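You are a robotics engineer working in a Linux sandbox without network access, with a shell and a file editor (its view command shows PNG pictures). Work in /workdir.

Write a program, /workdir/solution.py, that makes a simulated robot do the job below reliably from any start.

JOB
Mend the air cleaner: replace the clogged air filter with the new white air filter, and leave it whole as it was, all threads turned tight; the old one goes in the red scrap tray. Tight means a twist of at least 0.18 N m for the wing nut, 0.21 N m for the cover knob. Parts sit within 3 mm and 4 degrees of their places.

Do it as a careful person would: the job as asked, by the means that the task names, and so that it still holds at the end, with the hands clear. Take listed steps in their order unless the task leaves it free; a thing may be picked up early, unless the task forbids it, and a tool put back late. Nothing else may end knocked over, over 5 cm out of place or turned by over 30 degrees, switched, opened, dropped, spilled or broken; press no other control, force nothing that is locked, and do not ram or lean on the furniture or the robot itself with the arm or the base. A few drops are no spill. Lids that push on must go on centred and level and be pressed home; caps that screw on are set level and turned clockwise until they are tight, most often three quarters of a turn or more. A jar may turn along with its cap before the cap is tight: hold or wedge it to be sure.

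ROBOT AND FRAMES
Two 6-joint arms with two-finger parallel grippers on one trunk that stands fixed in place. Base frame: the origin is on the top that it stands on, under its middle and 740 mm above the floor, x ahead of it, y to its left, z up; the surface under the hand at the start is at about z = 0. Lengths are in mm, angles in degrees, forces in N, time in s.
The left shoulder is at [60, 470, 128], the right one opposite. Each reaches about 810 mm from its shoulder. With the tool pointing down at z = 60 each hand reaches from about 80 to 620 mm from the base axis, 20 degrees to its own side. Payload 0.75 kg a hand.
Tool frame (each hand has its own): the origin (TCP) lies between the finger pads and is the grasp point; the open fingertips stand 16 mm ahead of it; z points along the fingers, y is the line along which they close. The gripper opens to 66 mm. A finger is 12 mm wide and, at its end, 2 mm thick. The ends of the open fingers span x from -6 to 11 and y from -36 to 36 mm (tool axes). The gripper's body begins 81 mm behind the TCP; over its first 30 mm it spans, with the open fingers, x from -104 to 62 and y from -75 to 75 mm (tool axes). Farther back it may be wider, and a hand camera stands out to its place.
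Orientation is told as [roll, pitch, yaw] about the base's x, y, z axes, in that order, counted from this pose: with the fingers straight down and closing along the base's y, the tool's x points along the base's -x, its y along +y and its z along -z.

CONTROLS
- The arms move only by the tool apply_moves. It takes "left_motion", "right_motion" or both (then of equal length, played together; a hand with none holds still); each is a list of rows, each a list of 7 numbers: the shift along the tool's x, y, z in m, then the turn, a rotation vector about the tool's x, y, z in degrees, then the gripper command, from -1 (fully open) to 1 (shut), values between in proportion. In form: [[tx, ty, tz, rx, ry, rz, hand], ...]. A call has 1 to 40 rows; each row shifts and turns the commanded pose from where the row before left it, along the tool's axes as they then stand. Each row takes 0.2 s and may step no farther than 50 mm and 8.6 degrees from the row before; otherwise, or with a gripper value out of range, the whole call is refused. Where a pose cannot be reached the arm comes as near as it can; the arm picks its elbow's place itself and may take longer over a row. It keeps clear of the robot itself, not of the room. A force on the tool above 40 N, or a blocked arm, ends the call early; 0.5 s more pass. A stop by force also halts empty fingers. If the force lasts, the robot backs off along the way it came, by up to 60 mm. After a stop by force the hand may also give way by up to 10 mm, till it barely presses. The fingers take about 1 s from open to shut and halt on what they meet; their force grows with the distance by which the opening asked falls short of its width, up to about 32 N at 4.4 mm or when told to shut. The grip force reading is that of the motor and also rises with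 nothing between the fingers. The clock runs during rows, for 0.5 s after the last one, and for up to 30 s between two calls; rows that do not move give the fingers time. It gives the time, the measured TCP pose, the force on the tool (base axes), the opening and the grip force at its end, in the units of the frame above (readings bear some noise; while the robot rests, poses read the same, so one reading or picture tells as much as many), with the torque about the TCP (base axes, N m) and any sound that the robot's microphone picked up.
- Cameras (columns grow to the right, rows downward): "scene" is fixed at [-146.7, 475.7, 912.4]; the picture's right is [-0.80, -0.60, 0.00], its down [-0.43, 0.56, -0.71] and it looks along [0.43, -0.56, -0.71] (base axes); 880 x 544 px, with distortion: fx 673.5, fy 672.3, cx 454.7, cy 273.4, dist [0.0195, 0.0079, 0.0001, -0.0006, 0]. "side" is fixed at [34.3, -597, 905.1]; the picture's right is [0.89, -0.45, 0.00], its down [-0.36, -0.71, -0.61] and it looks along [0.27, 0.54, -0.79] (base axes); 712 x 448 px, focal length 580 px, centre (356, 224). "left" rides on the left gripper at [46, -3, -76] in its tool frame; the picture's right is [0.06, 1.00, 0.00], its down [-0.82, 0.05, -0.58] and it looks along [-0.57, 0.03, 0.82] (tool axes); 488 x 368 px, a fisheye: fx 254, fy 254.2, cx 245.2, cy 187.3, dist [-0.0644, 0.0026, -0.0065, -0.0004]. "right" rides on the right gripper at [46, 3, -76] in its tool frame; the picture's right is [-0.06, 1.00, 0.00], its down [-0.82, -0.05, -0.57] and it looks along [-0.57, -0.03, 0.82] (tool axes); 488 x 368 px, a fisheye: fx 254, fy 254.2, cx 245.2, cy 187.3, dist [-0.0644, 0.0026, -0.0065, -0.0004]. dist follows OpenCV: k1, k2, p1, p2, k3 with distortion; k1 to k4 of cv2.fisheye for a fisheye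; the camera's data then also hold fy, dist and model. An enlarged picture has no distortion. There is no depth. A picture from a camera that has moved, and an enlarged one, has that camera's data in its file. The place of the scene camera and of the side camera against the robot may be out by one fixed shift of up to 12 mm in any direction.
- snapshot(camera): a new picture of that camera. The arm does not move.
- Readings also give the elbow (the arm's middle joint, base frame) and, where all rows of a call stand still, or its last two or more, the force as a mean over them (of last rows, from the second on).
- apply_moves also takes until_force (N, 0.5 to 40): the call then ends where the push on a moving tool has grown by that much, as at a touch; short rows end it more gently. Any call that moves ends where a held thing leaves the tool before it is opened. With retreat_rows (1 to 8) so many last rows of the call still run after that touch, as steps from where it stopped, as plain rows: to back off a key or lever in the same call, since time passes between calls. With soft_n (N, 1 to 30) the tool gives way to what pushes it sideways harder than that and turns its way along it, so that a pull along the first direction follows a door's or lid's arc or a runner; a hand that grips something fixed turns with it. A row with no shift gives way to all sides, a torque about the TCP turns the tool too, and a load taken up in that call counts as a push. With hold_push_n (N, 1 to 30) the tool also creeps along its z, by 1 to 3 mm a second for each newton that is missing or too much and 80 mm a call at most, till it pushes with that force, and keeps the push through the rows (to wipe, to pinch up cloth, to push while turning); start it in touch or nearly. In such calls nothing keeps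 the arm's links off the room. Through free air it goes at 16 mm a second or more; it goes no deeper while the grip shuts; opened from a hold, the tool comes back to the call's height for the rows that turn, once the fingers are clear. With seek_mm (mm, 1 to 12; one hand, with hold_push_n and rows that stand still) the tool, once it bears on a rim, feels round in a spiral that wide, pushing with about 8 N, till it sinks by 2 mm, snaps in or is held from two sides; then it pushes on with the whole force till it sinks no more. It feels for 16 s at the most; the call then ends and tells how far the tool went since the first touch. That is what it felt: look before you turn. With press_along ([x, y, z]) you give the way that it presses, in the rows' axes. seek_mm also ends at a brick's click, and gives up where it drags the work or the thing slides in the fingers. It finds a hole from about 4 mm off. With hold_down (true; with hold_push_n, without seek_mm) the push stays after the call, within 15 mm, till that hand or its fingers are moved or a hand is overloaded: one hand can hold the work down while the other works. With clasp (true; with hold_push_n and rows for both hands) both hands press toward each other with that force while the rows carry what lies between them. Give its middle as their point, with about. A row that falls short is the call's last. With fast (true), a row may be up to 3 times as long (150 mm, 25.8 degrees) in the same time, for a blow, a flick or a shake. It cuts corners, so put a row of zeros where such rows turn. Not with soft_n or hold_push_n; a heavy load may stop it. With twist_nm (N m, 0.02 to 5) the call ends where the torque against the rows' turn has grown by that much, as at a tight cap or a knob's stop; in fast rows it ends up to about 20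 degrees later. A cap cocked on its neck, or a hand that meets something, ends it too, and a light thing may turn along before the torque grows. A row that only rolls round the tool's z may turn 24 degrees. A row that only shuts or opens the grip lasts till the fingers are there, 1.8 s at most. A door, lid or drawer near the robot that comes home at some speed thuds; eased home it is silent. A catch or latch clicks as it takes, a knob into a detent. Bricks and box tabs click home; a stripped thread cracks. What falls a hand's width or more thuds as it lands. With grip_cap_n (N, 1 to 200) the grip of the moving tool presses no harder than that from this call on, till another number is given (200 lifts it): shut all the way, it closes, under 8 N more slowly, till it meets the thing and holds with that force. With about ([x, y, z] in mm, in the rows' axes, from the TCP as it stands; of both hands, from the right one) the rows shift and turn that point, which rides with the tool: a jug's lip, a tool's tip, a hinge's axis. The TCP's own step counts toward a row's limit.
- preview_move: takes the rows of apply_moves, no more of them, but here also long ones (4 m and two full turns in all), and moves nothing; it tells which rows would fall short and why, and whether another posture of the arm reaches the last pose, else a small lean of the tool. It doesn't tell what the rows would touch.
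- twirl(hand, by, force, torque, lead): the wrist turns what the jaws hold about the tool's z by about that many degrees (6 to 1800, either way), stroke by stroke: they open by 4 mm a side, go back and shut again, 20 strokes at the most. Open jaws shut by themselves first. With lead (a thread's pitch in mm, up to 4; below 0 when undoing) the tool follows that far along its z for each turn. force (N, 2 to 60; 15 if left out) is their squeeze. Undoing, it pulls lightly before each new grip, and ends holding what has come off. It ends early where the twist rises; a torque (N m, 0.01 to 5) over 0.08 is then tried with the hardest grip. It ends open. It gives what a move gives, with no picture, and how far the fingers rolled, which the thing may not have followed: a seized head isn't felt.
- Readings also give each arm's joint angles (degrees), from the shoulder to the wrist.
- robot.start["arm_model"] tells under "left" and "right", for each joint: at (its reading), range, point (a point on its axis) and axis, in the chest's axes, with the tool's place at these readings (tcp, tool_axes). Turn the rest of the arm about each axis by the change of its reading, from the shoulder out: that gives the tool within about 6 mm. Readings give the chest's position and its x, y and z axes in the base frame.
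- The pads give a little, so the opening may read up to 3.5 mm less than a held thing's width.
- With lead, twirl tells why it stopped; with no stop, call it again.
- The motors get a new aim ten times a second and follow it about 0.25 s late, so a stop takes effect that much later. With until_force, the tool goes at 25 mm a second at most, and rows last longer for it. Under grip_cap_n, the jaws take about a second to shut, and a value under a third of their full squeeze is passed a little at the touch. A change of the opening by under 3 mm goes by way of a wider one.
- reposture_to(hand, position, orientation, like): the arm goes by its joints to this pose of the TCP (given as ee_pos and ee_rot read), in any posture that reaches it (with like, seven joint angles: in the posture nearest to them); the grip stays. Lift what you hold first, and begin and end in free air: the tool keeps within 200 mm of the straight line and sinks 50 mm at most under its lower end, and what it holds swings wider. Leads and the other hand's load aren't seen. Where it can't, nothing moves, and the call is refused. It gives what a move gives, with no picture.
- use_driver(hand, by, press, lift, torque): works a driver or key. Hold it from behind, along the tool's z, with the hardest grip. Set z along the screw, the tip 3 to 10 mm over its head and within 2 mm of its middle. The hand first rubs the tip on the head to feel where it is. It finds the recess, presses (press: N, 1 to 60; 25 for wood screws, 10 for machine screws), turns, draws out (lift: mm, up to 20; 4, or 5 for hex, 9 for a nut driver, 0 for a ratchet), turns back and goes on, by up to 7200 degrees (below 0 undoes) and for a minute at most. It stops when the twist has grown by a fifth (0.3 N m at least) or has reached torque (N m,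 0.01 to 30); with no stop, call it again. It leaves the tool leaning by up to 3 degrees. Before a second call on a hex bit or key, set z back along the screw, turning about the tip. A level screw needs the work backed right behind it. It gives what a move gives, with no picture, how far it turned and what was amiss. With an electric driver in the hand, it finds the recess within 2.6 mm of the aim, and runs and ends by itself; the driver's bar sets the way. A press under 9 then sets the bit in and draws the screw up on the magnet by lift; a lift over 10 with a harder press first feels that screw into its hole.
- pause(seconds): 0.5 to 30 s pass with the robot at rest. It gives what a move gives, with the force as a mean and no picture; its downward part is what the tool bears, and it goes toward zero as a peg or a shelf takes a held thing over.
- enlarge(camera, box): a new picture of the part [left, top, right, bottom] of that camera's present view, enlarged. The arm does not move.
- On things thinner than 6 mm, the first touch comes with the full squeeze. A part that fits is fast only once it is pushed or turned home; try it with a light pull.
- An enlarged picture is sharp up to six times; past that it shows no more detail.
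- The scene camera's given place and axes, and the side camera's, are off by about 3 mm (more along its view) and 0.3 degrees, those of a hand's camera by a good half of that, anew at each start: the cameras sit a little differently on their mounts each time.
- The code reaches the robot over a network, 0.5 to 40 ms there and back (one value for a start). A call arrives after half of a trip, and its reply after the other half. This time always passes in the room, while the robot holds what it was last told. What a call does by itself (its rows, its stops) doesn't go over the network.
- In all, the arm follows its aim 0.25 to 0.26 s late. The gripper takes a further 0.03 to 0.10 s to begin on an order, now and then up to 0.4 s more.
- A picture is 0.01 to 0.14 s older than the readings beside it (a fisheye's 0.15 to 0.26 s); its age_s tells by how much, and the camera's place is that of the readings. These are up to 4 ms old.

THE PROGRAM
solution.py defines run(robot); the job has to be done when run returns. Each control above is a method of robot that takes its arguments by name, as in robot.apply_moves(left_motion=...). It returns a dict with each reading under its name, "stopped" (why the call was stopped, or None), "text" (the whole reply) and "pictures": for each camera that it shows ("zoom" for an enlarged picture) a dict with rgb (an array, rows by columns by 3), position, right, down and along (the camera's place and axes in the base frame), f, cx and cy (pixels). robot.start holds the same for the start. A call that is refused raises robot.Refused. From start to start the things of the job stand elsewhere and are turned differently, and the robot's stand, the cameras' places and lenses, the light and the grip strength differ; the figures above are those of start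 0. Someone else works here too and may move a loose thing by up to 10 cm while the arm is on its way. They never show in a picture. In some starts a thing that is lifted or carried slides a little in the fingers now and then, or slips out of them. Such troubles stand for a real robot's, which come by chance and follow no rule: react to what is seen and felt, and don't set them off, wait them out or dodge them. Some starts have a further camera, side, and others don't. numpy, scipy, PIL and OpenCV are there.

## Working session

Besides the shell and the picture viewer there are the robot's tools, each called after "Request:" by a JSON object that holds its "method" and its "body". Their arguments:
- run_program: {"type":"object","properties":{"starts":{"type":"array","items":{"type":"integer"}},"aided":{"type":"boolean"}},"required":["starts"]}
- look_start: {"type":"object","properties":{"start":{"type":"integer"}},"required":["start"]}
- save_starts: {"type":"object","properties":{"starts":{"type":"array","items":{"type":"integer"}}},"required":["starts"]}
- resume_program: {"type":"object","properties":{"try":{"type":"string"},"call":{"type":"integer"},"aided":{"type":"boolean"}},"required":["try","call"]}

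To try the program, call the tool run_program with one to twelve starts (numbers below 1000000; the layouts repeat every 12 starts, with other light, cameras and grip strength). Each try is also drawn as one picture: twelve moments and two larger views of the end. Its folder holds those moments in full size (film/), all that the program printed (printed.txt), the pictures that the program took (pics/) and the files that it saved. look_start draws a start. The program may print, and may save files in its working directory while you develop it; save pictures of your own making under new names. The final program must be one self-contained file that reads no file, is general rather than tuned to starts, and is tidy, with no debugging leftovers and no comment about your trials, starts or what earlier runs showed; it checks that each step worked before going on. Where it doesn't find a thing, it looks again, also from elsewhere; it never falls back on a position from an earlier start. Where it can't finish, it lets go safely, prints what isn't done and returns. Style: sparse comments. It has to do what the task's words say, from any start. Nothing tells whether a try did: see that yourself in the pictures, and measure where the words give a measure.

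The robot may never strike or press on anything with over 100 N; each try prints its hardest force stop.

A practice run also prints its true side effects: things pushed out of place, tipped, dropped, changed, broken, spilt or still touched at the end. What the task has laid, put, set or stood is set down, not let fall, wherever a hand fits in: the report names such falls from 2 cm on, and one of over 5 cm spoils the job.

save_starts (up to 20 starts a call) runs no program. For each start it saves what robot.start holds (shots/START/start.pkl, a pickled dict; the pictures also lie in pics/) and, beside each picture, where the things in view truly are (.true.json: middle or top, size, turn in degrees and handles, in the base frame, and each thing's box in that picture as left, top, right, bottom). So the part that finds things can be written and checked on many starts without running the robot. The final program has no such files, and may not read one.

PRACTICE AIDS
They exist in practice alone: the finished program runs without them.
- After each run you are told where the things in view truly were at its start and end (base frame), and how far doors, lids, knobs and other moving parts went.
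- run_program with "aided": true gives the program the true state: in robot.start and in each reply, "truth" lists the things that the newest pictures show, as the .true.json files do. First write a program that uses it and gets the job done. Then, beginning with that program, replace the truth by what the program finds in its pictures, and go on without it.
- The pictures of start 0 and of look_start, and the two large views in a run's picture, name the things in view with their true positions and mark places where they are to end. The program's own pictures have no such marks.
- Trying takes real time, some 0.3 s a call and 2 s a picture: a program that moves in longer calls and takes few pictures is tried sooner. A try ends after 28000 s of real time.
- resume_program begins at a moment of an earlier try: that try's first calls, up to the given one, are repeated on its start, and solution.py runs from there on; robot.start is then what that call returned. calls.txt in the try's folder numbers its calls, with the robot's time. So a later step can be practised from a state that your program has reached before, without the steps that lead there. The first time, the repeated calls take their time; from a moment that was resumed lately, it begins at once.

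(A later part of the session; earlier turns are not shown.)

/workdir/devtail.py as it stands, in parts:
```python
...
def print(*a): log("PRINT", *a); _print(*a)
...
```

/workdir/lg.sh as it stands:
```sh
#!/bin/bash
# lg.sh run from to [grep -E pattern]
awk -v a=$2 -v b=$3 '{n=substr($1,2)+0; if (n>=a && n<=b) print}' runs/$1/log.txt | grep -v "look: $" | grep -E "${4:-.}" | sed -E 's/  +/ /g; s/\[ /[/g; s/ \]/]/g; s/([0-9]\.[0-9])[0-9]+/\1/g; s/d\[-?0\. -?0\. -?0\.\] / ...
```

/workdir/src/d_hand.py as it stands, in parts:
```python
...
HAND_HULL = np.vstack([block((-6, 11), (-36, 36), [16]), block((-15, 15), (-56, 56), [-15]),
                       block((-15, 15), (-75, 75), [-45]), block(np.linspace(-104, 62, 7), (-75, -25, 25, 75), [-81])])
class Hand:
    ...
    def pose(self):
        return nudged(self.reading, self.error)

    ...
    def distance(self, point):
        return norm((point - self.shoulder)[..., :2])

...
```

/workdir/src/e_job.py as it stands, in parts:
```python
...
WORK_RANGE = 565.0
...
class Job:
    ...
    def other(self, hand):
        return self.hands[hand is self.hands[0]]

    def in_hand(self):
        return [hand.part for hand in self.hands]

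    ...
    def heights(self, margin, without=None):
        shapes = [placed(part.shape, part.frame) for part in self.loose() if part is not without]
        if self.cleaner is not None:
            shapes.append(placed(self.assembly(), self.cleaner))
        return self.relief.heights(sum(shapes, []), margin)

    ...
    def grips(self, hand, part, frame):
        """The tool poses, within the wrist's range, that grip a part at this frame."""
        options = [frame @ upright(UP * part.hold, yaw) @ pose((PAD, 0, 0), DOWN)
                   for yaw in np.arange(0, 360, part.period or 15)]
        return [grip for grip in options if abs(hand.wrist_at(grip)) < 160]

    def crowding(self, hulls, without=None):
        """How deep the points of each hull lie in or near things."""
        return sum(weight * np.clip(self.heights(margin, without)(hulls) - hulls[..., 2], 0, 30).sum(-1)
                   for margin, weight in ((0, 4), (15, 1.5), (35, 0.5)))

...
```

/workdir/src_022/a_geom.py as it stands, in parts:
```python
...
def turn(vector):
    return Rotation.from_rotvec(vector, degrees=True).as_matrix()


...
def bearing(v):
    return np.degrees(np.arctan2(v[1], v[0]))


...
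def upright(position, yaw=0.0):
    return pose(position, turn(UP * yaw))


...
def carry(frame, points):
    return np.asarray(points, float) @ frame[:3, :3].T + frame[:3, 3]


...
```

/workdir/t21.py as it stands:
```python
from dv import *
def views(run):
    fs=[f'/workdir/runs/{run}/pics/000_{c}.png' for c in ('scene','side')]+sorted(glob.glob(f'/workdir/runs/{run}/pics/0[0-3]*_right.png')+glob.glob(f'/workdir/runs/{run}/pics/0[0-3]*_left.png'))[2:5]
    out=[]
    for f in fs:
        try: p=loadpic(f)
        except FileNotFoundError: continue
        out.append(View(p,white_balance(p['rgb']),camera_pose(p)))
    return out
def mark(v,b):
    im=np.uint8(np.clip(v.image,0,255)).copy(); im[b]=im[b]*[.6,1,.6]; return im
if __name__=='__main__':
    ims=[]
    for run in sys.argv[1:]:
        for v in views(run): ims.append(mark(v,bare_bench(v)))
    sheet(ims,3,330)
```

Request:
{"method": "run_program", "body": {"starts": [132,133,134,135,136,137,138,139,140,141,142,143]}}

```text
start 132: the program ran to its end; ended at 1223 s after 857 calls; force stops 0; side effects: none; picture: runs/025_start132/film.png
truly, at the start (base frame, mm): white air filter middle [373.0, -188.0, 25.0], turned 41.0 degrees; air cleaner cover middle [260.0, -280.0, 116.0], turned -90.0 degrees; cover knob middle [260.0, -280.0, 170.0], turned -90.0 degrees; red scrap tray top [280.0, 100.0, 4.0], turned -90.0 degrees; beige paver middle [520.0, -530.0, 12.0], turned -82.0 degrees
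truly, at the end (base frame, mm): white air filter middle [261.0, -280.0, 97.0], turned -8.0 degrees; air cleaner cover middle [261.0, -281.0, 116.0], turned -90.0 degrees; cover knob middle [260.0, -280.0, 170.0], turned 58.0 degrees; clogged air filter middle [283.0, 102.0, 29.0], turned -19.0 degrees; red scrap tray top [280.0, 100.0, 4.0], turned -90.0 degrees; beige paver middle [520.0, -530.0, 12.0], turned -82.0 degrees
new filter: 1.0 mm off its seat
filter plate: 0.8 mm off its seat
wing nut: 0.2 mm off its seat, tight at 0.37 N m
cover: 0.9 mm off its seat
cover knob: 1.0 mm off its seat, tight at 0.44 N m
calls 857 t 1222.7 cpu 21

start 133: the program ran to its end; ended at 1256 s after 897 calls; force stops 0; side effects: none; picture: runs/025_start133/film.png
truly, at the start (base frame, mm): white air filter middle [145.0, 151.0, 25.0], turned 64.0 degrees; air cleaner cover middle [160.0, -80.0, 116.0], turned -90.0 degrees; cover knob middle [160.0, -80.0, 170.0], turned -90.0 degrees; red scrap tray top [180.0, 300.0, 4.0], turned -90.0 degrees; leaflet middle [396.0, 327.0, 133.0], turned -99.0 degrees; beige paver middle [420.0, -330.0, 12.0], turned -82.0 degrees; red scrap tray middle [180.0, 300.0, 18.0], turned -90.0 degrees
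truly, at the end (base frame, mm): white air filter middle [160.0, -80.0, 97.0], turned -149.0 degrees; air cleaner cover middle [160.0, -81.0, 116.0], turned -89.0 degrees; cover knob middle [160.0, -80.0, 170.0], turned -17.0 degrees; clogged air filter middle [173.0, 292.0, 29.0], turned 171.0 degrees; red scrap tray top [180.0, 300.0, 4.0], turned -90.0 degrees; leaflet middle [396.0, 327.0, 133.0], turned -99.0 degrees; beige paver middle [420.0, -330.0, 12.0], turned -82.0 degrees; red scrap tray middle [180.0, 300.0, 18.0], turned -90.0 degrees
new filter: 0.9 mm off its seat
filter plate: 0.7 mm off its seat
wing nut: 0.9 mm off its seat, tight at 0.36 N m
cover: 1.0 mm off its seat
cover knob: 0.8 mm off its seat, tight at 0.42 N m
calls 897 t 1255.7 cpu 27

start 134: the program ran to its end; ended at 1268 s after 884 calls; force stops 0; side effects: none; picture: runs/025_start134/film.png
truly, at the start (base frame, mm): white air filter middle [200.0, -84.0, 25.0], turned 0.0 degrees; air cleaner cover middle [10.0, -130.0, 116.0], turned -90.0 degrees; cover knob middle [10.0, -130.0, 170.0], turned -90.0 degrees; red scrap tray top [30.0, 250.0, 4.0], turned -90.0 degrees; leaflet middle [380.0, 286.0, 133.0], turned -80.0 degrees; beige paver middle [270.0, -380.0, 12.0], turned -82.0 degrees
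truly, at the end (base frame, mm): white air filter middle [10.0, -130.0, 97.0], turned 27.0 degrees; air cleaner cover middle [10.0, -131.0, 116.0], turned -90.0 degrees; cover knob middle [10.0, -130.0, 170.0], turned 62.0 degrees; clogged air filter middle [39.0, 245.0, 29.0], turned 153.0 degrees; red scrap tray top [30.0, 250.0, 4.0], turned -90.0 degrees; beige paver middle [270.0, -380.0, 12.0], turned -82.0 degrees; leaflet middle [380.0, 286.0, 133.0], turned -80.0 degrees
new filter: 1.1 mm off its seat
filter plate: 0.9 mm off its seat
wing nut: 0.7 mm off its seat, tight at 0.38 N m
cover: 1.3 mm off its seat
cover knob: 1.1 mm off its seat, tight at 0.42 N m
calls 884 t 1267.8 cpu 27

start 135: the program ran to its end; ended at 1177 s after 816 calls; force stops 0; side effects: none; picture: runs/025_start135/film.png
truly, at the start (base frame, mm): white air filter middle [309.0, 57.0, 25.0], turned 31.0 degrees; air cleaner cover middle [160.0, 20.0, 116.0], turned -90.0 degrees; cover knob middle [160.0, 20.0, 170.0], turned -90.0 degrees; red scrap tray top [231.0, 233.0, 4.0], turned -127.0 degrees; red scrap tray middle [231.0, 233.0, 18.0], turned -127.0 degrees; leaflet middle [537.0, 439.0, 133.0], turned -79.0 degrees; beige paver middle [420.0, -230.0, 12.0], turned -82.0 degrees
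truly, at the end (base frame, mm): white air filter middle [160.0, 20.0, 97.0], turned 128.0 degrees; air cleaner cover middle [159.0, 20.0, 116.0], turned -92.0 degrees; cover knob middle [160.0, 20.0, 170.0], turned 63.0 degrees; clogged air filter middle [227.0, 232.0, 29.0], turned -51.0 degrees; red scrap tray top [231.0, 233.0, 4.0], turned -127.0 degrees; leaflet middle [537.0, 439.0, 133.0], turned -79.0 degrees; red scrap tray middle [231.0, 233.0, 18.0], turned -127.0 degrees; beige paver middle [420.0, -230.0, 12.0], turned -82.0 degrees
new filter: 0.9 mm off its seat
filter plate: 0.7 mm off its seat
wing nut: 0.8 mm off its seat, tight at 0.36 N m
cover: 1.2 mm off its seat
cover knob: 1.0 mm off its seat, tight at 0.42 N m
calls 816 t 1176.7 cpu 23

start 136: the program ran to its end; ended at 1108 s after 802 calls; force stops 0; side effects: none; picture: runs/025_start136/film.png
truly, at the start (base frame, mm): white air filter middle [378.0, -284.0, 25.0], turned -173.0 degrees; air cleaner cover middle [260.0, -280.0, 116.0], turned -90.0 degrees; cover knob middle [260.0, -280.0, 170.0], turned -90.0 degrees; red scrap tray top [280.0, 100.0, 4.0], turned -90.0 degrees; beige paver middle [520.0, -530.0, 12.0], turned -82.0 degrees
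truly, at the end (base frame, mm): white air filter middle [261.0, -280.0, 97.0], turned -77.0 degrees; air cleaner cover middle [260.0, -281.0, 116.0], turned -85.0 degrees; cover knob middle [260.0, -280.0, 170.0], turned 59.0 degrees; clogged air filter middle [286.0, 102.0, 29.0], turned -71.0 degrees; red scrap tray top [280.0, 100.0, 4.0], turned -90.0 degrees; beige paver middle [520.0, -530.0, 12.0], turned -82.0 degrees
Trying again: the filter plate slipped
new filter: 0.8 mm off its seat
filter plate: 0.8 mm off its seat
wing nut: 0.9 mm off its seat, tight at 0.42 N m
cover: 0.6 mm off its seat
cover knob: 1.0 mm off its seat, tight at 0.44 N m
calls 802 t 1108.3 cpu 21

start 137: the program ran to its end; ended at 1163 s after 824 calls; force stops 0; side effects: none; picture: runs/025_start137/film.png
truly, at the start (base frame, mm): white air filter middle [140.0, -186.0, 25.0], turned -53.0 degrees; air cleaner cover middle [10.0, -180.0, 116.0], turned -90.0 degrees; cover knob middle [10.0, -180.0, 170.0], turned -90.0 degrees; red scrap tray top [30.0, 200.0, 4.0], turned -90.0 degrees; leaflet middle [361.0, 276.0, 133.0], turned -71.0 degrees; beige paver middle [270.0, -430.0, 12.0], turned -82.0 degrees
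truly, at the end (base frame, mm): white air filter middle [10.0, -180.0, 97.0], turned 46.0 degrees; air cleaner cover middle [11.0, -181.0, 116.0], turned -88.0 degrees; cover knob middle [10.0, -180.0, 170.0], turned 60.0 degrees; clogged air filter middle [26.0, 199.0, 29.0], turned 149.0 degrees; red scrap tray top [30.0, 200.0, 4.0], turned -90.0 degrees; beige paver middle [270.0, -430.0, 12.0], turned -82.0 degrees; leaflet middle [361.0, 276.0, 133.0], turned -71.0 degrees
new filter: 0.7 mm off its seat
filter plate: 0.3 mm off its seat
wing nut: 0.5 mm off its seat, tight at 0.36 N m
cover: 1.0 mm off its seat
cover knob: 1.1 mm off its seat, tight at 0.44 N m
calls 824 t 1163.2 cpu 21

start 138: the program ran to its end; ended at 1298 s after 924 calls; force stops 0; side effects: none; picture: runs/025_start138/film.png
truly, at the start (base frame, mm): white air filter middle [365.0, 59.0, 25.0], turned -73.0 degrees; air cleaner cover middle [260.0, 20.0, 116.0], turned -90.0 degrees; cover knob middle [260.0, 20.0, 170.0], turned -90.0 degrees; red scrap tray top [280.0, 400.0, 4.0], turned -90.0 degrees; red scrap tray middle [280.0, 400.0, 18.0], turned -90.0 degrees; leaflet middle [535.0, 420.0, 133.0], turned -84.0 degrees
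truly, at the end (base frame, mm): white air filter middle [260.0, 20.0, 97.0], turned -59.0 degrees; air cleaner cover middle [260.0, 20.0, 116.0], turned -73.0 degrees; cover knob middle [260.0, 20.0, 170.0], turned -24.0 degrees; clogged air filter middle [283.0, 407.0, 29.0], turned -71.0 degrees; red scrap tray top [280.0, 400.0, 4.0], turned -90.0 degrees; red scrap tray middle [280.0, 400.0, 18.0], turned -90.0 degrees; leaflet middle [535.0, 420.0, 133.0], turned -84.0 degrees
new filter: 0.9 mm off its seat
filter plate: 1.1 mm off its seat
wing nut: 0.9 mm off its seat, tight at 0.34 N m
cover: 0.7 mm off its seat
cover knob: 0.8 mm off its seat, tight at 0.42 N m
calls 924 t 1298.4 cpu 22

start 139: the program ran to its end; ended at 1175 s after 819 calls; force stops 0; side effects: none; picture: runs/025_start139/film.png
truly, at the start (base frame, mm): white air filter middle [224.0, 143.0, 25.0], turned -121.0 degrees; air cleaner cover middle [260.0, 20.0, 116.0], turned -90.0 degrees; cover knob middle [260.0, 20.0, 170.0], turned -90.0 degrees; red scrap tray top [280.0, 400.0, 4.0], turned -90.0 degrees; red scrap tray middle [280.0, 400.0, 18.0], turned -90.0 degrees; leaflet middle [652.0, 398.0, 133.0], turned -104.0 degrees; beige paver middle [520.0, -230.0, 12.0], turned -82.0 degrees
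truly, at the end (base frame, mm): white air filter middle [260.0, 20.0, 97.0], turned -174.0 degrees; air cleaner cover middle [259.0, 21.0, 116.0], turned -108.0 degrees; cover knob middle [260.0, 20.0, 170.0], turned 59.0 degrees; clogged air filter middle [276.0, 400.0, 29.0], turned -60.0 degrees; red scrap tray top [280.0, 400.0, 4.0], turned -90.0 degrees; red scrap tray middle [280.0, 400.0, 18.0], turned -90.0 degrees; leaflet middle [652.0, 398.0, 133.0], turned -104.0 degrees
new filter: 1.0 mm off its seat
filter plate: 1.1 mm off its seat
wing nut: 0.7 mm off its seat, tight at 0.34 N m
cover: 1.5 mm off its seat
cover knob: 0.9 mm off its seat, tight at 0.42 N m
calls 819 t 1174.5 cpu 19

start 140: the program ran to its end; ended at 1244 s after 883 calls; force stops 0; side effects: none; picture: runs/025_start140/film.png
truly, at the start (base frame, mm): white air filter middle [106.0, -30.0, 25.0], turned -89.0 degrees; air cleaner cover middle [60.0, -180.0, 116.0], turned -90.0 degrees; cover knob middle [60.0, -180.0, 170.0], turned -90.0 degrees; red scrap tray top [80.0, 200.0, 4.0], turned -90.0 degrees; beige paver middle [320.0, -430.0, 12.0], turned -82.0 degrees; leaflet middle [325.0, 172.0, 133.0], turned -97.0 degrees
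truly, at the end (base frame, mm): white air filter middle [60.0, -180.0, 97.0], turned 42.0 degrees; air cleaner cover middle [60.0, -181.0, 116.0], turned -85.0 degrees; cover knob middle [60.0, -180.0, 170.0], turned 57.0 degrees; clogged air filter middle [95.0, 202.0, 29.0], turned 54.0 degrees; red scrap tray top [80.0, 200.0, 4.0], turned -90.0 degrees; beige paver middle [320.0, -430.0, 12.0], turned -82.0 degrees; leaflet middle [351.0, 193.0, 133.0], turned -92.0 degrees
new filter: 1.1 mm off its seat
filter plate: 1.0 mm off its seat
wing nut: 0.9 mm off its seat, tight at 0.40 N m
cover: 0.8 mm off its seat
cover knob: 1.0 mm off its seat, tight at 0.50 N m
calls 883 t 1244.5 cpu 24

start 141: the program ran to its end; ended at 1190 s after 849 calls; force stops 0; side effects: none; picture: runs/025_start141/film.png
truly, at the start (base frame, mm): white air filter middle [92.0, -21.0, 25.0], turned -82.0 degrees; air cleaner cover middle [110.0, -180.0, 116.0], turned -90.0 degrees; cover knob middle [110.0, -180.0, 170.0], turned -90.0 degrees; red scrap tray top [130.0, 200.0, 4.0], turned -90.0 degrees; leaflet middle [367.0, 328.0, 133.0], turned -75.0 degrees; beige paver middle [370.0, -430.0, 12.0], turned -82.0 degrees
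truly, at the end (base frame, mm): white air filter middle [110.0, -180.0, 97.0], turned 22.0 degrees; air cleaner cover middle [111.0, -181.0, 116.0], turned -85.0 degrees; cover knob middle [110.0, -180.0, 170.0], turned 1.0 degrees; clogged air filter middle [137.0, 200.0, 29.0], turned -91.0 degrees; red scrap tray top [130.0, 200.0, 4.0], turned -90.0 degrees; leaflet middle [367.0, 328.0, 133.0], turned -75.0 degrees; beige paver middle [370.0, -430.0, 12.0], turned -82.0 degrees
new filter: 0.8 mm off its seat
filter plate: 0.8 mm off its seat
wing nut: 0.1 mm off its seat, tight at 0.36 N m
cover: 1.1 mm off its seat
cover knob: 0.8 mm off its seat, tight at 0.39 N m
calls 849 t 1189.9 cpu 26

start 142: the program ran to its end; ended at 1109 s after 781 calls; force stops 0; side effects: none; picture: runs/025_start142/film.png
truly, at the start (base frame, mm): white air filter middle [298.0, 228.0, 25.0], turned -70.0 degrees; air cleaner cover middle [260.0, 20.0, 116.0], turned -90.0 degrees; cover knob middle [260.0, 20.0, 170.0], turned -90.0 degrees; red scrap tray top [280.0, 400.0, 4.0], turned -90.0 degrees; red scrap tray middle [280.0, 400.0, 18.0], turned -90.0 degrees; leaflet middle [582.0, 396.0, 133.0], turned -103.0 degrees; beige paver middle [520.0, -230.0, 12.0], turned -82.0 degrees
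truly, at the end (base frame, mm): white air filter middle [260.0, 20.0, 97.0], turned 70.0 degrees; air cleaner cover middle [259.0, 21.0, 116.0], turned -90.0 degrees; cover knob middle [260.0, 20.0, 170.0], turned 61.0 degrees; clogged air filter middle [289.0, 369.0, 29.0], turned 151.0 degrees; red scrap tray top [280.0, 400.0, 4.0], turned -90.0 degrees; red scrap tray middle [280.0, 400.0, 18.0], turned -90.0 degrees; leaflet middle [582.0, 396.0, 133.0], turned -103.0 degrees; beige paver middle [520.0, -230.0, 12.0], turned -82.0 degrees
new filter: 1.0 mm off its seat
filter plate: 1.0 mm off its seat
wing nut: 0.7 mm off its seat, tight at 0.40 N m
cover: 1.6 mm off its seat
cover knob: 1.1 mm off its seat, tight at 0.47 N m
calls 781 t 1108.7 cpu 19

start 143: the program ran to its end; ended at 1276 s after 895 calls; force stops 0; side effects: none; picture: runs/025_start143/film.png
truly, at the start (base frame, mm): white air filter middle [367.0, 60.0, 25.0], turned 100.0 degrees; air cleaner cover middle [260.0, -80.0, 116.0], turned -90.0 degrees; cover knob middle [260.0, -80.0, 170.0], turned -90.0 degrees; red scrap tray top [280.0, 300.0, 4.0], turned -90.0 degrees; red scrap tray middle [280.0, 300.0, 18.0], turned -90.0 degrees
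truly, at the end (base frame, mm): white air filter middle [260.0, -80.0, 97.0], turned 104.0 degrees; air cleaner cover middle [261.0, -81.0, 116.0], turned -90.0 degrees; cover knob middle [260.0, -80.0, 170.0], turned 46.0 degrees; clogged air filter middle [281.0, 304.0, 29.0], turned -98.0 degrees; red scrap tray top [280.0, 300.0, 4.0], turned -90.0 degrees; red scrap tray middle [280.0, 300.0, 18.0], turned -90.0 degrees; beige paver middle [520.0, -330.0, 12.0], turned -82.0 degrees
new filter: 1.3 mm off its seat
filter plate: 1.3 mm off its seat
wing nut: 0.4 mm off its seat, tight at 0.36 N m
cover: 0.9 mm off its seat
cover knob: 0.9 mm off its seat, tight at 0.40 N m
calls 895 t 1276.4 cpu 27
```

```bash
cd /workdir && W=150 ./lg.sh 025_start140 0 9999 '> |PRINT|free_place|NOTE|search' | head -60; echo; W=190 ./lg.sh 025_start142 0 9999 '.' | sed -n '/> fetch left clogged/,/> install new/p' | cut -c1-175 | head -60
```

```text
[2 0] search: air cleaner [70.9 -188.9 -0.] tilt [0. 0.] yaw -0.2 q55
[2 0] > find new filter
[4 0] search: new filter [115. -32.2 -0.] tilt [0. 0.] yaw 0.9 q82
[4 0] > find scrap tray
[6 0] search: scrap tray [101.4 187.0 -0.] tilt [0. 0.] yaw 0.7 q55
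[26 24] > remove cover knob
[26 24] > take_off cover knob
[32 30] > undo right cover knob 7.1
[105 145] free_place: [210. -240. 0.]
[105 145] > set_down right 
[117 162] > remove cover
[117 162] > take_off cover
[131 181] free_place: [310. -260. 0.]
[131 181] > set_down right 
[144 200] > remove wing nut
[144 200] > take_off wing nut
[149 205] > undo right wing nut 6.5
[279 384] free_place: [240. -160. 0.]
[279 384] > set_down right 
[292 404] > remove filter plate
[292 404] > take_off filter plate
[309 426] free_place: [220. -310. 0.]
[309 426] > set_down right 
[321 444] > scrap clogged filter
[321 444] > take_off clogged filter
[337 466] > fetch left clogged filter
[337 466] free_place: [190. -70. 0.]
[337 466] > set_down right 
[350 486] > pick_up left clogged filter
[350 486] > sight left clogged filter
[350 486] > retreat right
[370 517] > sight left scrap tray
[376 527] > set_down left 
[390 547] > sight left clogged filter
[397 555] > sight left scrap tray
[404 562] > install new filter
[404 562] > fetch right new filter
[404 562] > pick_up right new filter
[404 562] > sight right new filter
[404 562] > retreat left
[423 591] > put_on new filter
[457 635] PRINT new filter: 1.1 mm off its seat
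[457 635] > install filter plate
[457 635] > fetch right filter plate
[457 635] > pick_up right filter plate
[457 635] > sight right filter plate
[468 650] > put_on filter plate
[500 692] PRINT filter plate: 1.0 mm off its seat
[500 692] > install wing nut
[500 692] > fetch right wing nut
[500 692] > pick_up right wing nut
[500 692] > sight right wing nut
[532 735] > put_on wing nut
[702 974] PRINT wing nut: 0.9 mm off its seat,tight at 0.4 N m
[702 974] > install cover
[702 974] > fetch right cover
[702 974] > pick_up right cover
[702 974] > sight right cover
[714 990] > put_on cover
[762 1052] PRINT cover: 0.8 mm off its seat

[345 485] > fetch left clogged filter
[345 485] > sight left scrap tray
[346 486] l 3 d[0.2 1.4 -54.3] p[260.5,27.0,293.2] q6 117.4 F[-4.3,10.2,-7.7] T2 w51.1 
[347 488] l 5 r94 p[259.7,26.0,292.3] q6 24.2 F[0.3,-0.8,0.2] T-4 w51.1 
[348 492] l 15 d[104.3 347.0 -9.7] r-48 p[280.8,397.5,294.2] q6 23.9 F[4.1,-1.9,1.6] T2 w51.1 
[349 493] l 6 d[-0.4 -0.4 129.1] p[279.6,398.5,169.2] q6 23.7 F[0.6,-0.2,3.0] T-3 w51.1 
[351 494] look: in hand [1.9 2.0 42.8] tilt [0.0 -0.8] yaw -135.3 q90 
[351 494] spot: scrap tray [276.9 394.8 1.9] tilt [1.0 0.2] yaw -0.6 q100 
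[351 494] > set_down left 
[352 495] l 2 d[1.4 -0.1 -49.1] p[276.6,399.6,209.0] q6 22.5 F[0.1,-0.3,-4.8] T-2 w51.1 
[353 497] l 4 r74 p[276.4,399.1,211.1] q6 -51.4 F[-0.1,0.0,-2.6] T2 w51.1 
[354 498] l 1 d[-0.7 -2.3 0.0] r1 p[273.9,398.6,213.2] q6 -51.1 F[-3.1,1.1,-4.5] T-2 w51.1 
[355 499] l 3 d[-0.9 0.9 64.9] p[275.4,397.5,151.9] q6 -51.0 F[1.1,-0.3,1.6] T-1 w51.1 
[356 502] l 12 d[-0.7 0.7 50.2] {'until_force': np.float64(11.0)} p[276.3,396.7,102.0] q6 -50.8 F[0.0,-0.2,3.3] T4 w51.1 
[356 502] feel: False z 103.6 foot 60.7
[358 503] look: in hand [2.3 2.3 49.8] tilt [0.1 -0.3] yaw -134.2 q93 
[359 504] l 5 d[-0.5 -0.0 16.0] r-1 p[277.7,397.3,85.7] q6 -50.1 F[-0.1,0.1,2.9] T-5 w51.1 
[360 506] l 5 d[-0.2 -0.5 9.4] p[277.0,395.6,76.5] q6 -47.1 F[1.1,1.1,4.2] T2 w51.1 
[360 506] approach: miss [0.2 1.6 -0.3 0.1 0.0 -0.2] lag [-3.7 1.6 -5.4 0.4 0.3 0.0]
[361 508] l 12 d[-1.6 -0.0 49.9] {'until_force': np.float64(5.0)} p[277.0,395.5,52.8] q6 -46.7 F[0.6,1.1,-0.5] T-2 w51.1 STOP7 the force on the tool changed by as much as was 
[362 509] l 7 d[-0.8 -0.0 26.2] {'until_force': np.float64(5.0)} p[276.8,395.5,52.7] q6 -46.7 F[-0.7,-0.2,0.0] T3 w51.1 STOP3 the force on the tool changed by as much as was a
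[362 509] feel: True z 54.3 foot 4.5
[363 510] l 1 p[276.5,395.9,52.7] q6 -47.1 F[1.5,-1.7,-1.7] T0 w66.0 
[364 512] l 6 d[1.6 0.0 -50.9] p[273.0,397.4,99.3] q6 -47.2 F[0.6,-1.3,-4.2] T5 w66.0 
[364 512] > sight left clogged filter
[365 512] l 1 d[0.5 -0.3 6.5] r1 p[275.9,396.7,98.1] q6 -47.6 F[2.6,-1.4,2.5] T3 w66.0 
[367 513] spot: clogged filter [275.3 391.8 4.5] tilt [0.6 0.9] yaw -120.6 q98 
[367 513] > sight left scrap tray
[368 515] l 4 d[3.7 0.0 -104.9] p[272.8,398.3,195.5] q6 -47.8 F[0.7,0.1,-3.6] T3 w66.0 
[369 516] l 4 r-73 p[271.9,397.9,197.9] q6 24.1 F[1.5,-1.0,-1.5] T-2 w66.0 
[370 517] l 1 d[-2.8 3.5 0.1] r-1 p[273.5,402.1,198.0] q6 24.2 F[-0.5,0.8,-1.9] T3 w66.0 
[371 518] l 3 d[-0.2 -3.0 91.1] p[276.9,400.9,113.9] q6 24.4 F[0.6,0.3,3.9] T-6 w66.0 
[373 519] spot: scrap tray [278.1 395.1 1.7] tilt [0.4 0.7] yaw -0.6 q100 
[373 519] > install new filter
```

View /workdir/runs/025_start140/film.png

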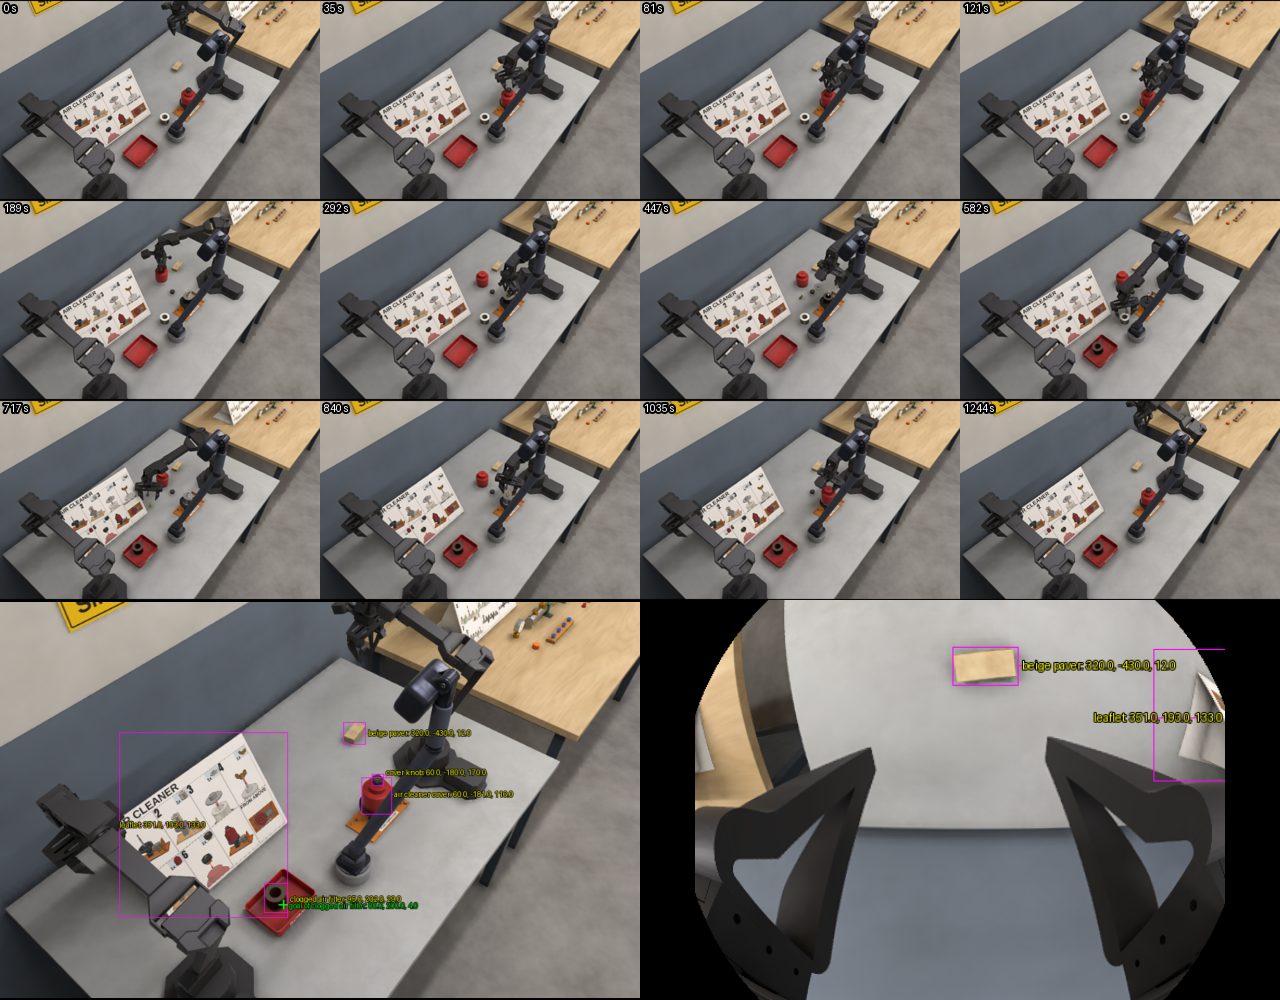

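```bash
cd /workdir && ls runs/025_start140/film; python3 - <<'E'
import cv2,glob,numpy as np
fs=sorted(glob.glob('/workdir/runs/025_start140/film/*.png'))
ims=[cv2.imread(f) for f in fs]; print(ims[0].shape)
h,w=ims[0].shape[:2]
c=[i[int(h*.25):int(h*.85),int(w*.1):int(w*.65)] for i in (ims[6],ims[7],ims[8],ims[9])]
c=[cv2.resize(i,None,fx=640/i.shape[1],fy=640/i.shape[1],interpolation=cv2.INTER_CUBIC) for i in c]
cv2.imwrite('/workdir/pics/m.png',np.vstack([np.hstack(c[:2]),np.hstack(c[2:])]))
E
W=170 ./lg.sh 025_start140 500 536 '.' | cut -c1-170
```

```text
00_0s.png
01_35s.png
02_81s.png
03_121s.png
04_189s.png
05_292s.png
06_447s.png
07_582s.png
08_717s.png
09_840s.png
10_1035s.png
11_1244s.png
(400, 640, 3)
[500 692] observe: err [1.6 -2.0 0.5 2.2 0.7 -3.1] q92
[500 692] inspect: filter plate [0.4 -0.6 122.6] tilt [0.1 0.1] yaw 16.5 q92 
[500 692] PRINT filter plate: 1.0 mm off its seat
[500 692] > install wing nut
[500 692] > fetch right wing nut
[500 692] > pick_up right wing nut
[500 692] > sight right wing nut
[501 693] r 2 d[3.4 -1.6 -48.6] p[72.3,-188.6,242.0] q6 -4.5 F[0.4,-2.3,-3.9] T1 w66.1 
[502 695] r 7 r151 p[73.3,-188.5,243.9] q6 146.6 F[0.1,0.2,-1.3] T-3 w66.1 
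[503 697] r 5 d[-31.4 166.5 -0.7] r28 p[238.9,-162.4,247.8] q6 146.7 F[-2.9,-5.0,-3.8] T3 w66.1 
[504 698] r 4 d[4.0 0.3 129.9] p[240.8,-158.6,123.9] q6 147.5 F[-0.7,0.6,3.4] T-2 w66.1 
[505 701] r 12 d[1.7 0.1 54.3] {'until_force': np.float64(11.0)} p[242.0,-158.2,68.8] q6 147.5 F[0.3,-0.2,2.7] T-3 w66.1 
[505 701] feel: False z 69.4
[507 702] spot: wing nut [241.4 -160.1 -1.1] tilt [-0.3 0.0] yaw 90.2 q0 (best of 5) 
[508 704] r 4 d[-3.8 -0.3 -121.0] p[239.8,-160.6,179.3] q6 147.5 F[1.2,0.5,-2.7] T2 w66.1 
[510 705] spot: wing nut [248.6 -70.9 -2.1] tilt [-0.8 0.0] yaw 126.5 q73 (best of 5) 
[511 708] r 3 d[-3.9 -0.6 -92.2] p[239.2,-161.3,276.4] q6 146.9 F[-3.3,-4.9,-3.3] T1 w66.1 
[512 709] r 2 r-31 p[238.7,-160.8,278.0] q6 116.1 F[-3.2,-5.5,-4.5] T1 w66.1 
[513 710] r 3 d[67.3 60.2 -4.0] r-5 p[248.6,-72.6,277.9] q6 115.1 F[-3.1,-7.8,-5.0] T-1 w66.1 
[514 712] r 5 d[3.7 3.3 158.9] p[249.6,-69.2,125.9] q6 116.0 F[-0.3,0.7,9.8] T-4 w65.5 
[515 713] r 13 d[1.3 1.1 55.3] {'until_force': np.float64(11.0)} p[248.2,-70.2,118.1] q6 116.0 F[-1.6,-3.0,-3.9] T-1 w66.1 STOP4 the force on the tool changed by as much 
[516 715] r 11 d[1.1 0.9 47.5] {'until_force': np.float64(11.0)} p[248.4,-70.9,110.2] q6 115.6 F[-2.4,-5.5,-1.7] T-3 w66.1 STOP6 the force on the tool changed by as much 
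[517 717] r 9 d[0.9 0.8 39.6] {'until_force': np.float64(11.0)} p[250.0,-68.6,78.4] q6 115.9 F[-0.9,-0.3,4.2] T1 w65.8 
[518 718] r 3 d[0.1 0.1 7.8] {'until_force': np.float64(11.0)} p[250.4,-68.2,71.2] q6 115.9 F[-0.7,0.8,4.1] T0 w65.8 
[518 718] feel: False z 71.8
[520 719] spot: wing nut [249.4 -71.4 -1.1] tilt [0.6 -0.1] yaw 126.7 q92 
[521 721] r 5 d[-0.2 0.8 23.5] p[250.6,-67.9,48.6] q6 115.9 F[-0.7,1.0,5.3] T0 w45.9 
[522 722] r 5 d[-0.9 -2.8 10.5] p[248.8,-72.1,36.8] q6 115.7 F[-2.9,-2.4,3.2] T9 w45.9 
[523 724] r 5 d[0.5 0.6 -1.] p[249.3,-72.4,38.1] q6 116.0 F[-2.1,-2.5,3.9] T-2 w45.9 
[524 725] r 5 d[0.9 0.4 -0.1] p[250.2,-70.9,37.5] q6 116.4 F[-1.1,-1.3,4.0] T0 w45.9 
[525 727] r 5 d[0.5 -0.6 -0.4] p[248.9,-71.8,36.7] q6 116.4 F[-1.2,-2.1,1.2] T-4 w45.9 
[525 727] approach: miss [0.1 0.8 1.4 0.4 -0.1 0.0] lag [-3. -1.5 -6.8 0.3 0.6 -0.0]
[526 729] r 5 d[0.5 0.4 17.4] {'until_force': np.float64(8.0)} p[249.3,-70.2,22.4] q6 116.1 F[-1.0,-2.9,-1.0] T-3 w45.9 STOP5 the force on the tool changed by as much as 
[527 730] r 2 d[0.1 0.0 3.1] {'until_force': np.float64(8.0)} p[249.5,-69.7,22.5] q6 116.1 F[0.4,-2.1,0.8] T1 w45.9 
[528 730] r 2 d[0.1 0.0 3.2] {'until_force': np.float64(8.0)} p[250.1,-69.2,22.4] q6 116.1 F[-1.7,-2.9,2.1] T3 w45.9 
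[529 731] r 2 d[0.1 0.0 3.1] {'until_force': np.float64(8.0)} p[250.5,-67.5,21.8] q6 116.1 F[-1.3,-1.4,3.6] T1 w45.9 
[530 732] r 2 d[0.0 0.0 2.5] {'until_force': np.float64(8.0)} p[251.0,-66.4,19.9] q6 116.1 F[-0.2,0.2,5.7] T1 w45.9 
[530 732] feel: False z 20.5
[531 734] r 1 p[250.7,-67.0,19.0] q6 116.1 F[-1.9,-5.2,2.5] T1 w14.0 
[532 735] r 3 d[-0.6 -0.4 -19.9] p[248.2,-72.7,24.1] q6 116.1 F[1.1,2.1,-5.3] T1 w14.0 
[532 735] > put_on wing nut
[533 737] r 10 d[-8.4 -8.2 -236.7] p[247.1,-73.0,269.5] q6 114.9 F[-4.2,-8.5,-5.4] T-4 w14.0 
[534 739] r 6 r-118 p[246.3,-71.7,270.8] q6 -3.0 F[0.1,-0.3,0.8] T4 w14.0 
[535 741] r 9 d[145.4 156.5 6.2] r-25 p[64.6,-186.0,266.2] q6 -3.7 F[-0.5,5.9,3.0] T3 w13.7 
[536 742] r 3 d[-1.5 -1.0 56.7] p[64.5,-186.9,209.4] q6 -3.7 F[0.5,5.7,1.0] T-3 w13.7 
```

View /workdir/pics/m.png

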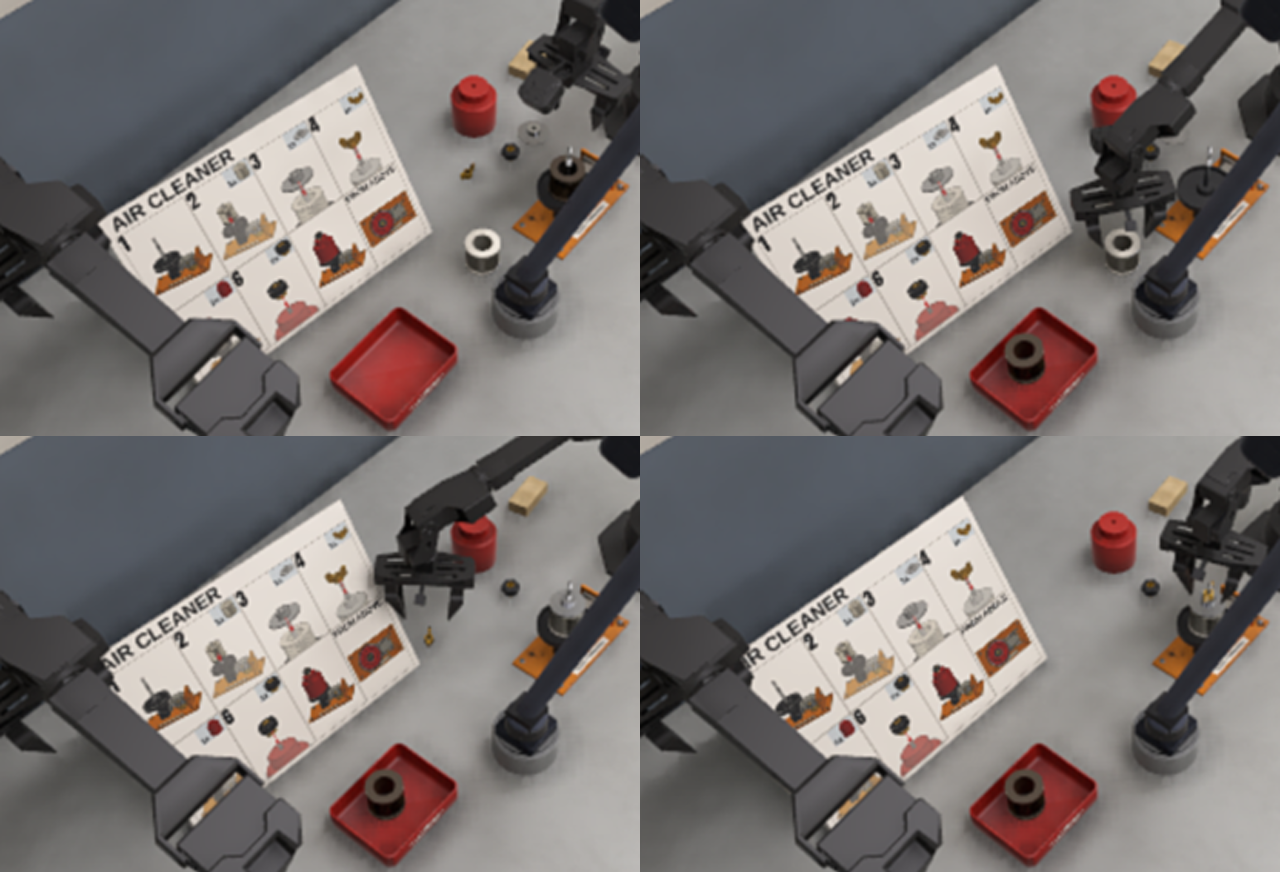

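```bash
cd /workdir && cat t26.py | head -30; ls runs/025_start140/states; cat > t37.py <<'E'
from dv import *
import zlib
class R: pass
_PARTS=("new","old","plate","nut","cover","knob","tray")
def load(f):
    d=pickle.loads(zlib.decompress(open(f,'rb').read())); r=R(); r.start=d['start']; j=Job(r)
    for n in _PARTS: getattr(j,n).frame=d["frames"][n]
    j.mounted=[getattr(j,n) for n in d["mounted"]]; j.relief.top=np.float64(d["top"]); j.cleaner=d["cleaner"]; j.worker=j.hands[d["worker"]]; j.todo=j.todo[-d["todo"]:]
    for h,s in zip(j.hands,d["hands"]): vars(h).update(s,part=s["part"] and getattr(j,s["part"]))
    return j
if __name__=='__main__':
    j=load('runs/025_start140/states/0500.z')
    H=j.heights(0)
    print('     ',' '.join(f'{y:4d}' for y in range(-160,60,10)))
    for x in range(150,400,10): print(f'{x:4d} ',' '.join(f'{H(np.array([x,y,0.])):4.0f}' for y in range(-160,60,10)))
E
python3 t37.py
```

```text
from t20 import *
from t21 import views
import os,dv
from multiprocessing import Pool
cv2.setNumThreads(1)
def clearance(j,hand,part,place,L):
    """least true gap between the hand's hull and the leaflet"""
    if not L: return 999
    g=j.roomiest(hand,j.grips(hand,part,upright(place)))
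    loc=carry(inverse(upright([*L['centre'][:2],0],L['yaw']))@g,HAND_HULL)
    pts=np.array([(x,s*96*(1-z/265),z) for x in range(-210,211,10) for z in range(0,266,10) for s in(-1,1)])
    return int(norm(loc[:,None]-pts).min())
def one(a):
    run,side=a
    st=sorted(os.listdir(f'runs/{run}/states'))[0][:4]; j=load(run,st)
    T={}
    for f in sorted(glob.glob(f'/workdir/runs/{run}/fits/*.pkl'))[:8]: T.update(pickle.load(open(f,'rb'))['truth'])
    j.relief=Relief(); V=views(run)
    for k,v in enumerate(V):
        if side or k!=1: j.relief.carve(v)
    out=f'{run} side {side}: '; h=j.worker; o=j.other(h)
    def put(part,hands,near):
        nonlocal out
        try: p=j.free_place(part,hands,near)
        except Failure: out+=' FAIL'; return
        room=max(m for m in range(-10,70,10) if m<0 or j.heights(part.radius+m)(p)==0)
        cut=max(j.crowding(carry(j.roomiest(x,j.grips(x,part,upright(p))),HAND_HULL)) for x in hands)
        out+=f' {"R" if len(hands)>1 else ""}({p[0]:.0f},{p[1]:.0f})m{room},c{cut:.0f},L{min(clearance(j,x,part,p,T.get("leaflet")) for x in hands)}'; part.frame=upright(p)
    for part in (j.knob,j.cover,j.nut,j.plate):
        j.mounted.remove(part); h.part=part; put(part,[h],j.cleaner[:3,3]); h.part=None
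0026.z
0117.z
0144.z
0292.z
0321.z
0404.z
0457.z
0500.z
0702.z
0762.z
      -160 -150 -140 -130 -120 -110 -100  -90  -80  -70  -60  -50  -40  -30  -20  -10    0   10   20   30   40   50
 150     0    0    0    0    0    0    0    0    0    0   45   45   60   60   30   45   30   15    0    0    0    0
 160     0    0    0    0    0    0    0    0    0    0    0   15   30   15   15   15   15   15    0    0    0    0
 170     0    0    0    0    0    0    0    0    0    0    0    0    0    0    0    0    0    0    0    0    0    0
 180     0    0    0    0    0    0    0    0    0    0    0    0    0    0    0    0    0    0    0    0    0    0
 190     0    0    0    0    0    0    0    0    0    0    0    0    0    0    0    0    0    0    0    0    0    0
 200     0    0    0    0    0    0    0    0    0    0    0    0    0    0    0    0    0    0    0    0    0    0
 210     0    0    0    0    0    0    0    0    0    0    0    0    0   15   60  105  150  180    0    0  270    0
 220     0    0    0    0    0    0    0    0    0    0    0    0   15   45   90  135  165  210  255  270  270  270
 230     9    0    0    0    0    0    0    0    0    0    0    0   30   75  120  150  195  225  270  270  270  270
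 240     9   17   17    0    0    0    0    0    0    0    0    0   60   90  135  180  210  255  270  270  270  270
 250     9    9    0    0    0    0    0    0    0    0    0    0   75  120  165  195  240  270  270  270  270  270
 260     0    0    0    0    0    0    0    0    0    0    0    0  105  150  180  225  255  270  270  270  270  270
 270     0    0    0    0    0    0    0    0    0    0    0   90  120  165  210  240  270  270  270  270  270  270
 280     0    0    0    0    0    0    0    0    0   30   60  105  150  195  225  270  270  270  270  270  270  270
 290     0    0    0    0    0    0    0    0   15   45   90  135  180  210  240  270  270  270  270  270  270  270
 300     0    0    0    0    0    0    0    0   30   75  120  150  195  240  270  270  270  270  270  270  270  270
 310     0    0    0    0    0    0    0    0   15  105  135  150  225  255  270  270  270  270  270  270  270  270
 320     0    0    0    0    0    0    0    0    0  120  150  150  150  270  270  270  270  270  270  270  270  270
 330     0    0    0    0    0    0    0    0    0    0  135  135  135  270  270  270  270  270  270  270  270  270
 340     0    0    0    0    0    0    0    0    0    0  135  135  135  135  270  270  270  270  270  270  270  270
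 350     0    0    0    0    0    0    0    0    0    0  120  120  135  120  270  270  270  270  270  270  270  270
 360     0    0    0    0    0    0    0    0    0    0  120  120  120  120  120  270  270  270  270  270  270  270
 370     0    0    0    0    0    0    0    0    0    0  105  120  120  120  105  270  270  270  270  270  270  270
 380     0    0    0    0    0    0    0    0    0    0    0  105  105  105  105  105  270  270  270  270  270  270
 390     0    0    0    0    0    0    0    0    0    0    0  105  105  105  105  105  105  270  270  270  270  270
```

```bash
cd /workdir && cat > t38.py <<'E'
from t37 import *
from multiprocessing import Pool
cv2.setNumThreads(1)
def opts(j,hand,part):
    st=upright(part.frame[:3,3],bearing(part.frame[:3,0])); out=[]
    for tw in ((0,-30,30) if part is j.nut else (0,)):
        for g in j.grips(hand,part,st@upright((0,0,0),tw)):
            for lean in (0,-20,20): out.append((tw,lean,g@pose(rotation=turn((0,lean,0)))))
    c=j.crowding(np.array([carry(o[2],HAND_HULL) for o in out]),part)
    H=j.heights(0,part); deep=[np.clip(H(p:=carry(o[2],HAND_HULL[8:]))-p[:,2],0,999).max() for o in out]
    return out,c,np.array(deep)
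def one(f):
    try: j=load(f)
    except Exception as e: return None
    step,part=j.todo[0]
    if step.__name__!='install' or part in j.mounted+j.in_hand(): return None
    hand=j.worker if j.worker.distance(part.frame[:3,3])<WORK_RANGE else j.other(j.worker)
    if f=='runs/025_start140/states/0500.z': part.frame=upright((249,-71,0),126.7)
    o,c,d=opts(j,hand,part); plain=np.array([x[0]==0 and x[1]==0 for x in o])
    i=np.argmin(np.where(plain,c,1e9)); k=np.argmin(c)
    return c[i],f"{f[5:17]} {f[-6:-2]} {part.name:12s} {part.frame[:2,3].round()} plain {c[i]:.0f} deep {d[i]:.0f} | best {c[k]:.0f} deep {d[k]:.0f} tw {o[k][0]} lean {o[k][1]}"
if __name__=='__main__':
    R=[r for r in Pool(2).map(one,sorted(glob.glob('runs/02[025]_*/states/*.z'))) if r]
    print(len(R),np.percentile([r[0] for r in R],[25,50,75,90]))
    for r in sorted(R,reverse=True)[:25]: print(r[1])
E
time python3 t38.py
```

```text
181 [  0.     6.61 125.28 525.5 ]
025_start140 0500 wing nut     [249. -71.] plain 2337 deep 204 | best 1408 deep 152 tw -30 lean 20
022_start112 0382 new filter   [ 377. -274.] plain 1566 deep 145 | best 1391 deep 68 tw 0 lean -20
022_start127 0401 new filter   [226. 137.] plain 1429 deep 145 | best 1429 deep 145 tw 0 lean 0
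020_start128 0410 new filter   [128. -23.] plain 1402 deep 145 | best 1095 deep 171 tw 0 lean -20
022_start121 0450 new filter   [136. 155.] plain 1260 deep 145 | best 1212 deep 138 tw 0 lean 20
020_start121 0439 new filter   [140. 152.] plain 1228 deep 145 | best 926 deep 48 tw 0 lean 20
022_start121 0434 new filter   [128. 145.] plain 1181 deep 145 | best 1034 deep 185 tw 0 lean 20
025_start140 0404 new filter   [115. -32.] plain 1108 deep 40 | best 996 deep 0 tw 0 lean 20
022_start116 0423 new filter   [123. -18.] plain 1102 deep 145 | best 1014 deep 171 tw 0 lean -20
025_start141 0425 new filter   [101. -19.] plain 852 deep 0 | best 754 deep 0 tw 0 lean 20
020_start129 0382 new filter   [103.   2.] plain 825 deep 0 | best 801 deep 0 tw 0 lean 20
022_start129 0382 new filter   [103.   2.] plain 822 deep 0 | best 782 deep 0 tw 0 lean 20
020_start127 0415 new filter   [226. 138.] plain 778 deep 10 | best 607 deep 13 tw 0 lean -20
020_start126 0382 new filter   [359.  63.] plain 684 deep 10 | best 504 deep 0 tw 0 lean 20
022_start130 0393 new filter   [316. 244.] plain 638 deep 10 | best 555 deep 0 tw 0 lean 20
025_start139 0378 new filter   [228. 138.] plain 555 deep 10 | best 432 deep 0 tw 0 lean -20
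022_start115 0371 new filter   [224. 143.] plain 553 deep 0 | best 440 deep 0 tw 0 lean 20
025_start138 0394 new filter   [359.  54.] plain 552 deep 0 | best 420 deep 0 tw 0 lean 20
020_start125 0392 new filter   [ 142. -176.] plain 526 deep 0 | best 471 deep 0 tw 0 lean 20
025_start137 0387 new filter   [ 147. -184.] plain 521 deep 0 | best 423 deep 0 tw 0 lean 20
022_start111 0378 new filter   [307.  57.] plain 509 deep 0 | best 384 deep 0 tw 0 lean 20
025_start136 0373 new filter   [ 379. -287.] plain 505 deep 0 | best 285 deep 0 tw 0 lean 20
022_start120 0397 new filter   [ 373. -185.] plain 500 deep 0 | best 417 deep 0 tw 0 lean 20
025_start142 0373 new filter   [296. 221.] plain 488 deep 0 | best 434 deep 0 tw 0 lean -20
020_start130 0383 new filter   [316. 244.] plain 470 deep 0 | best 366 deep 0 tw 0 lean 20
real	0m2.286s
user	0m3.782s
sys	0m0.156s
```

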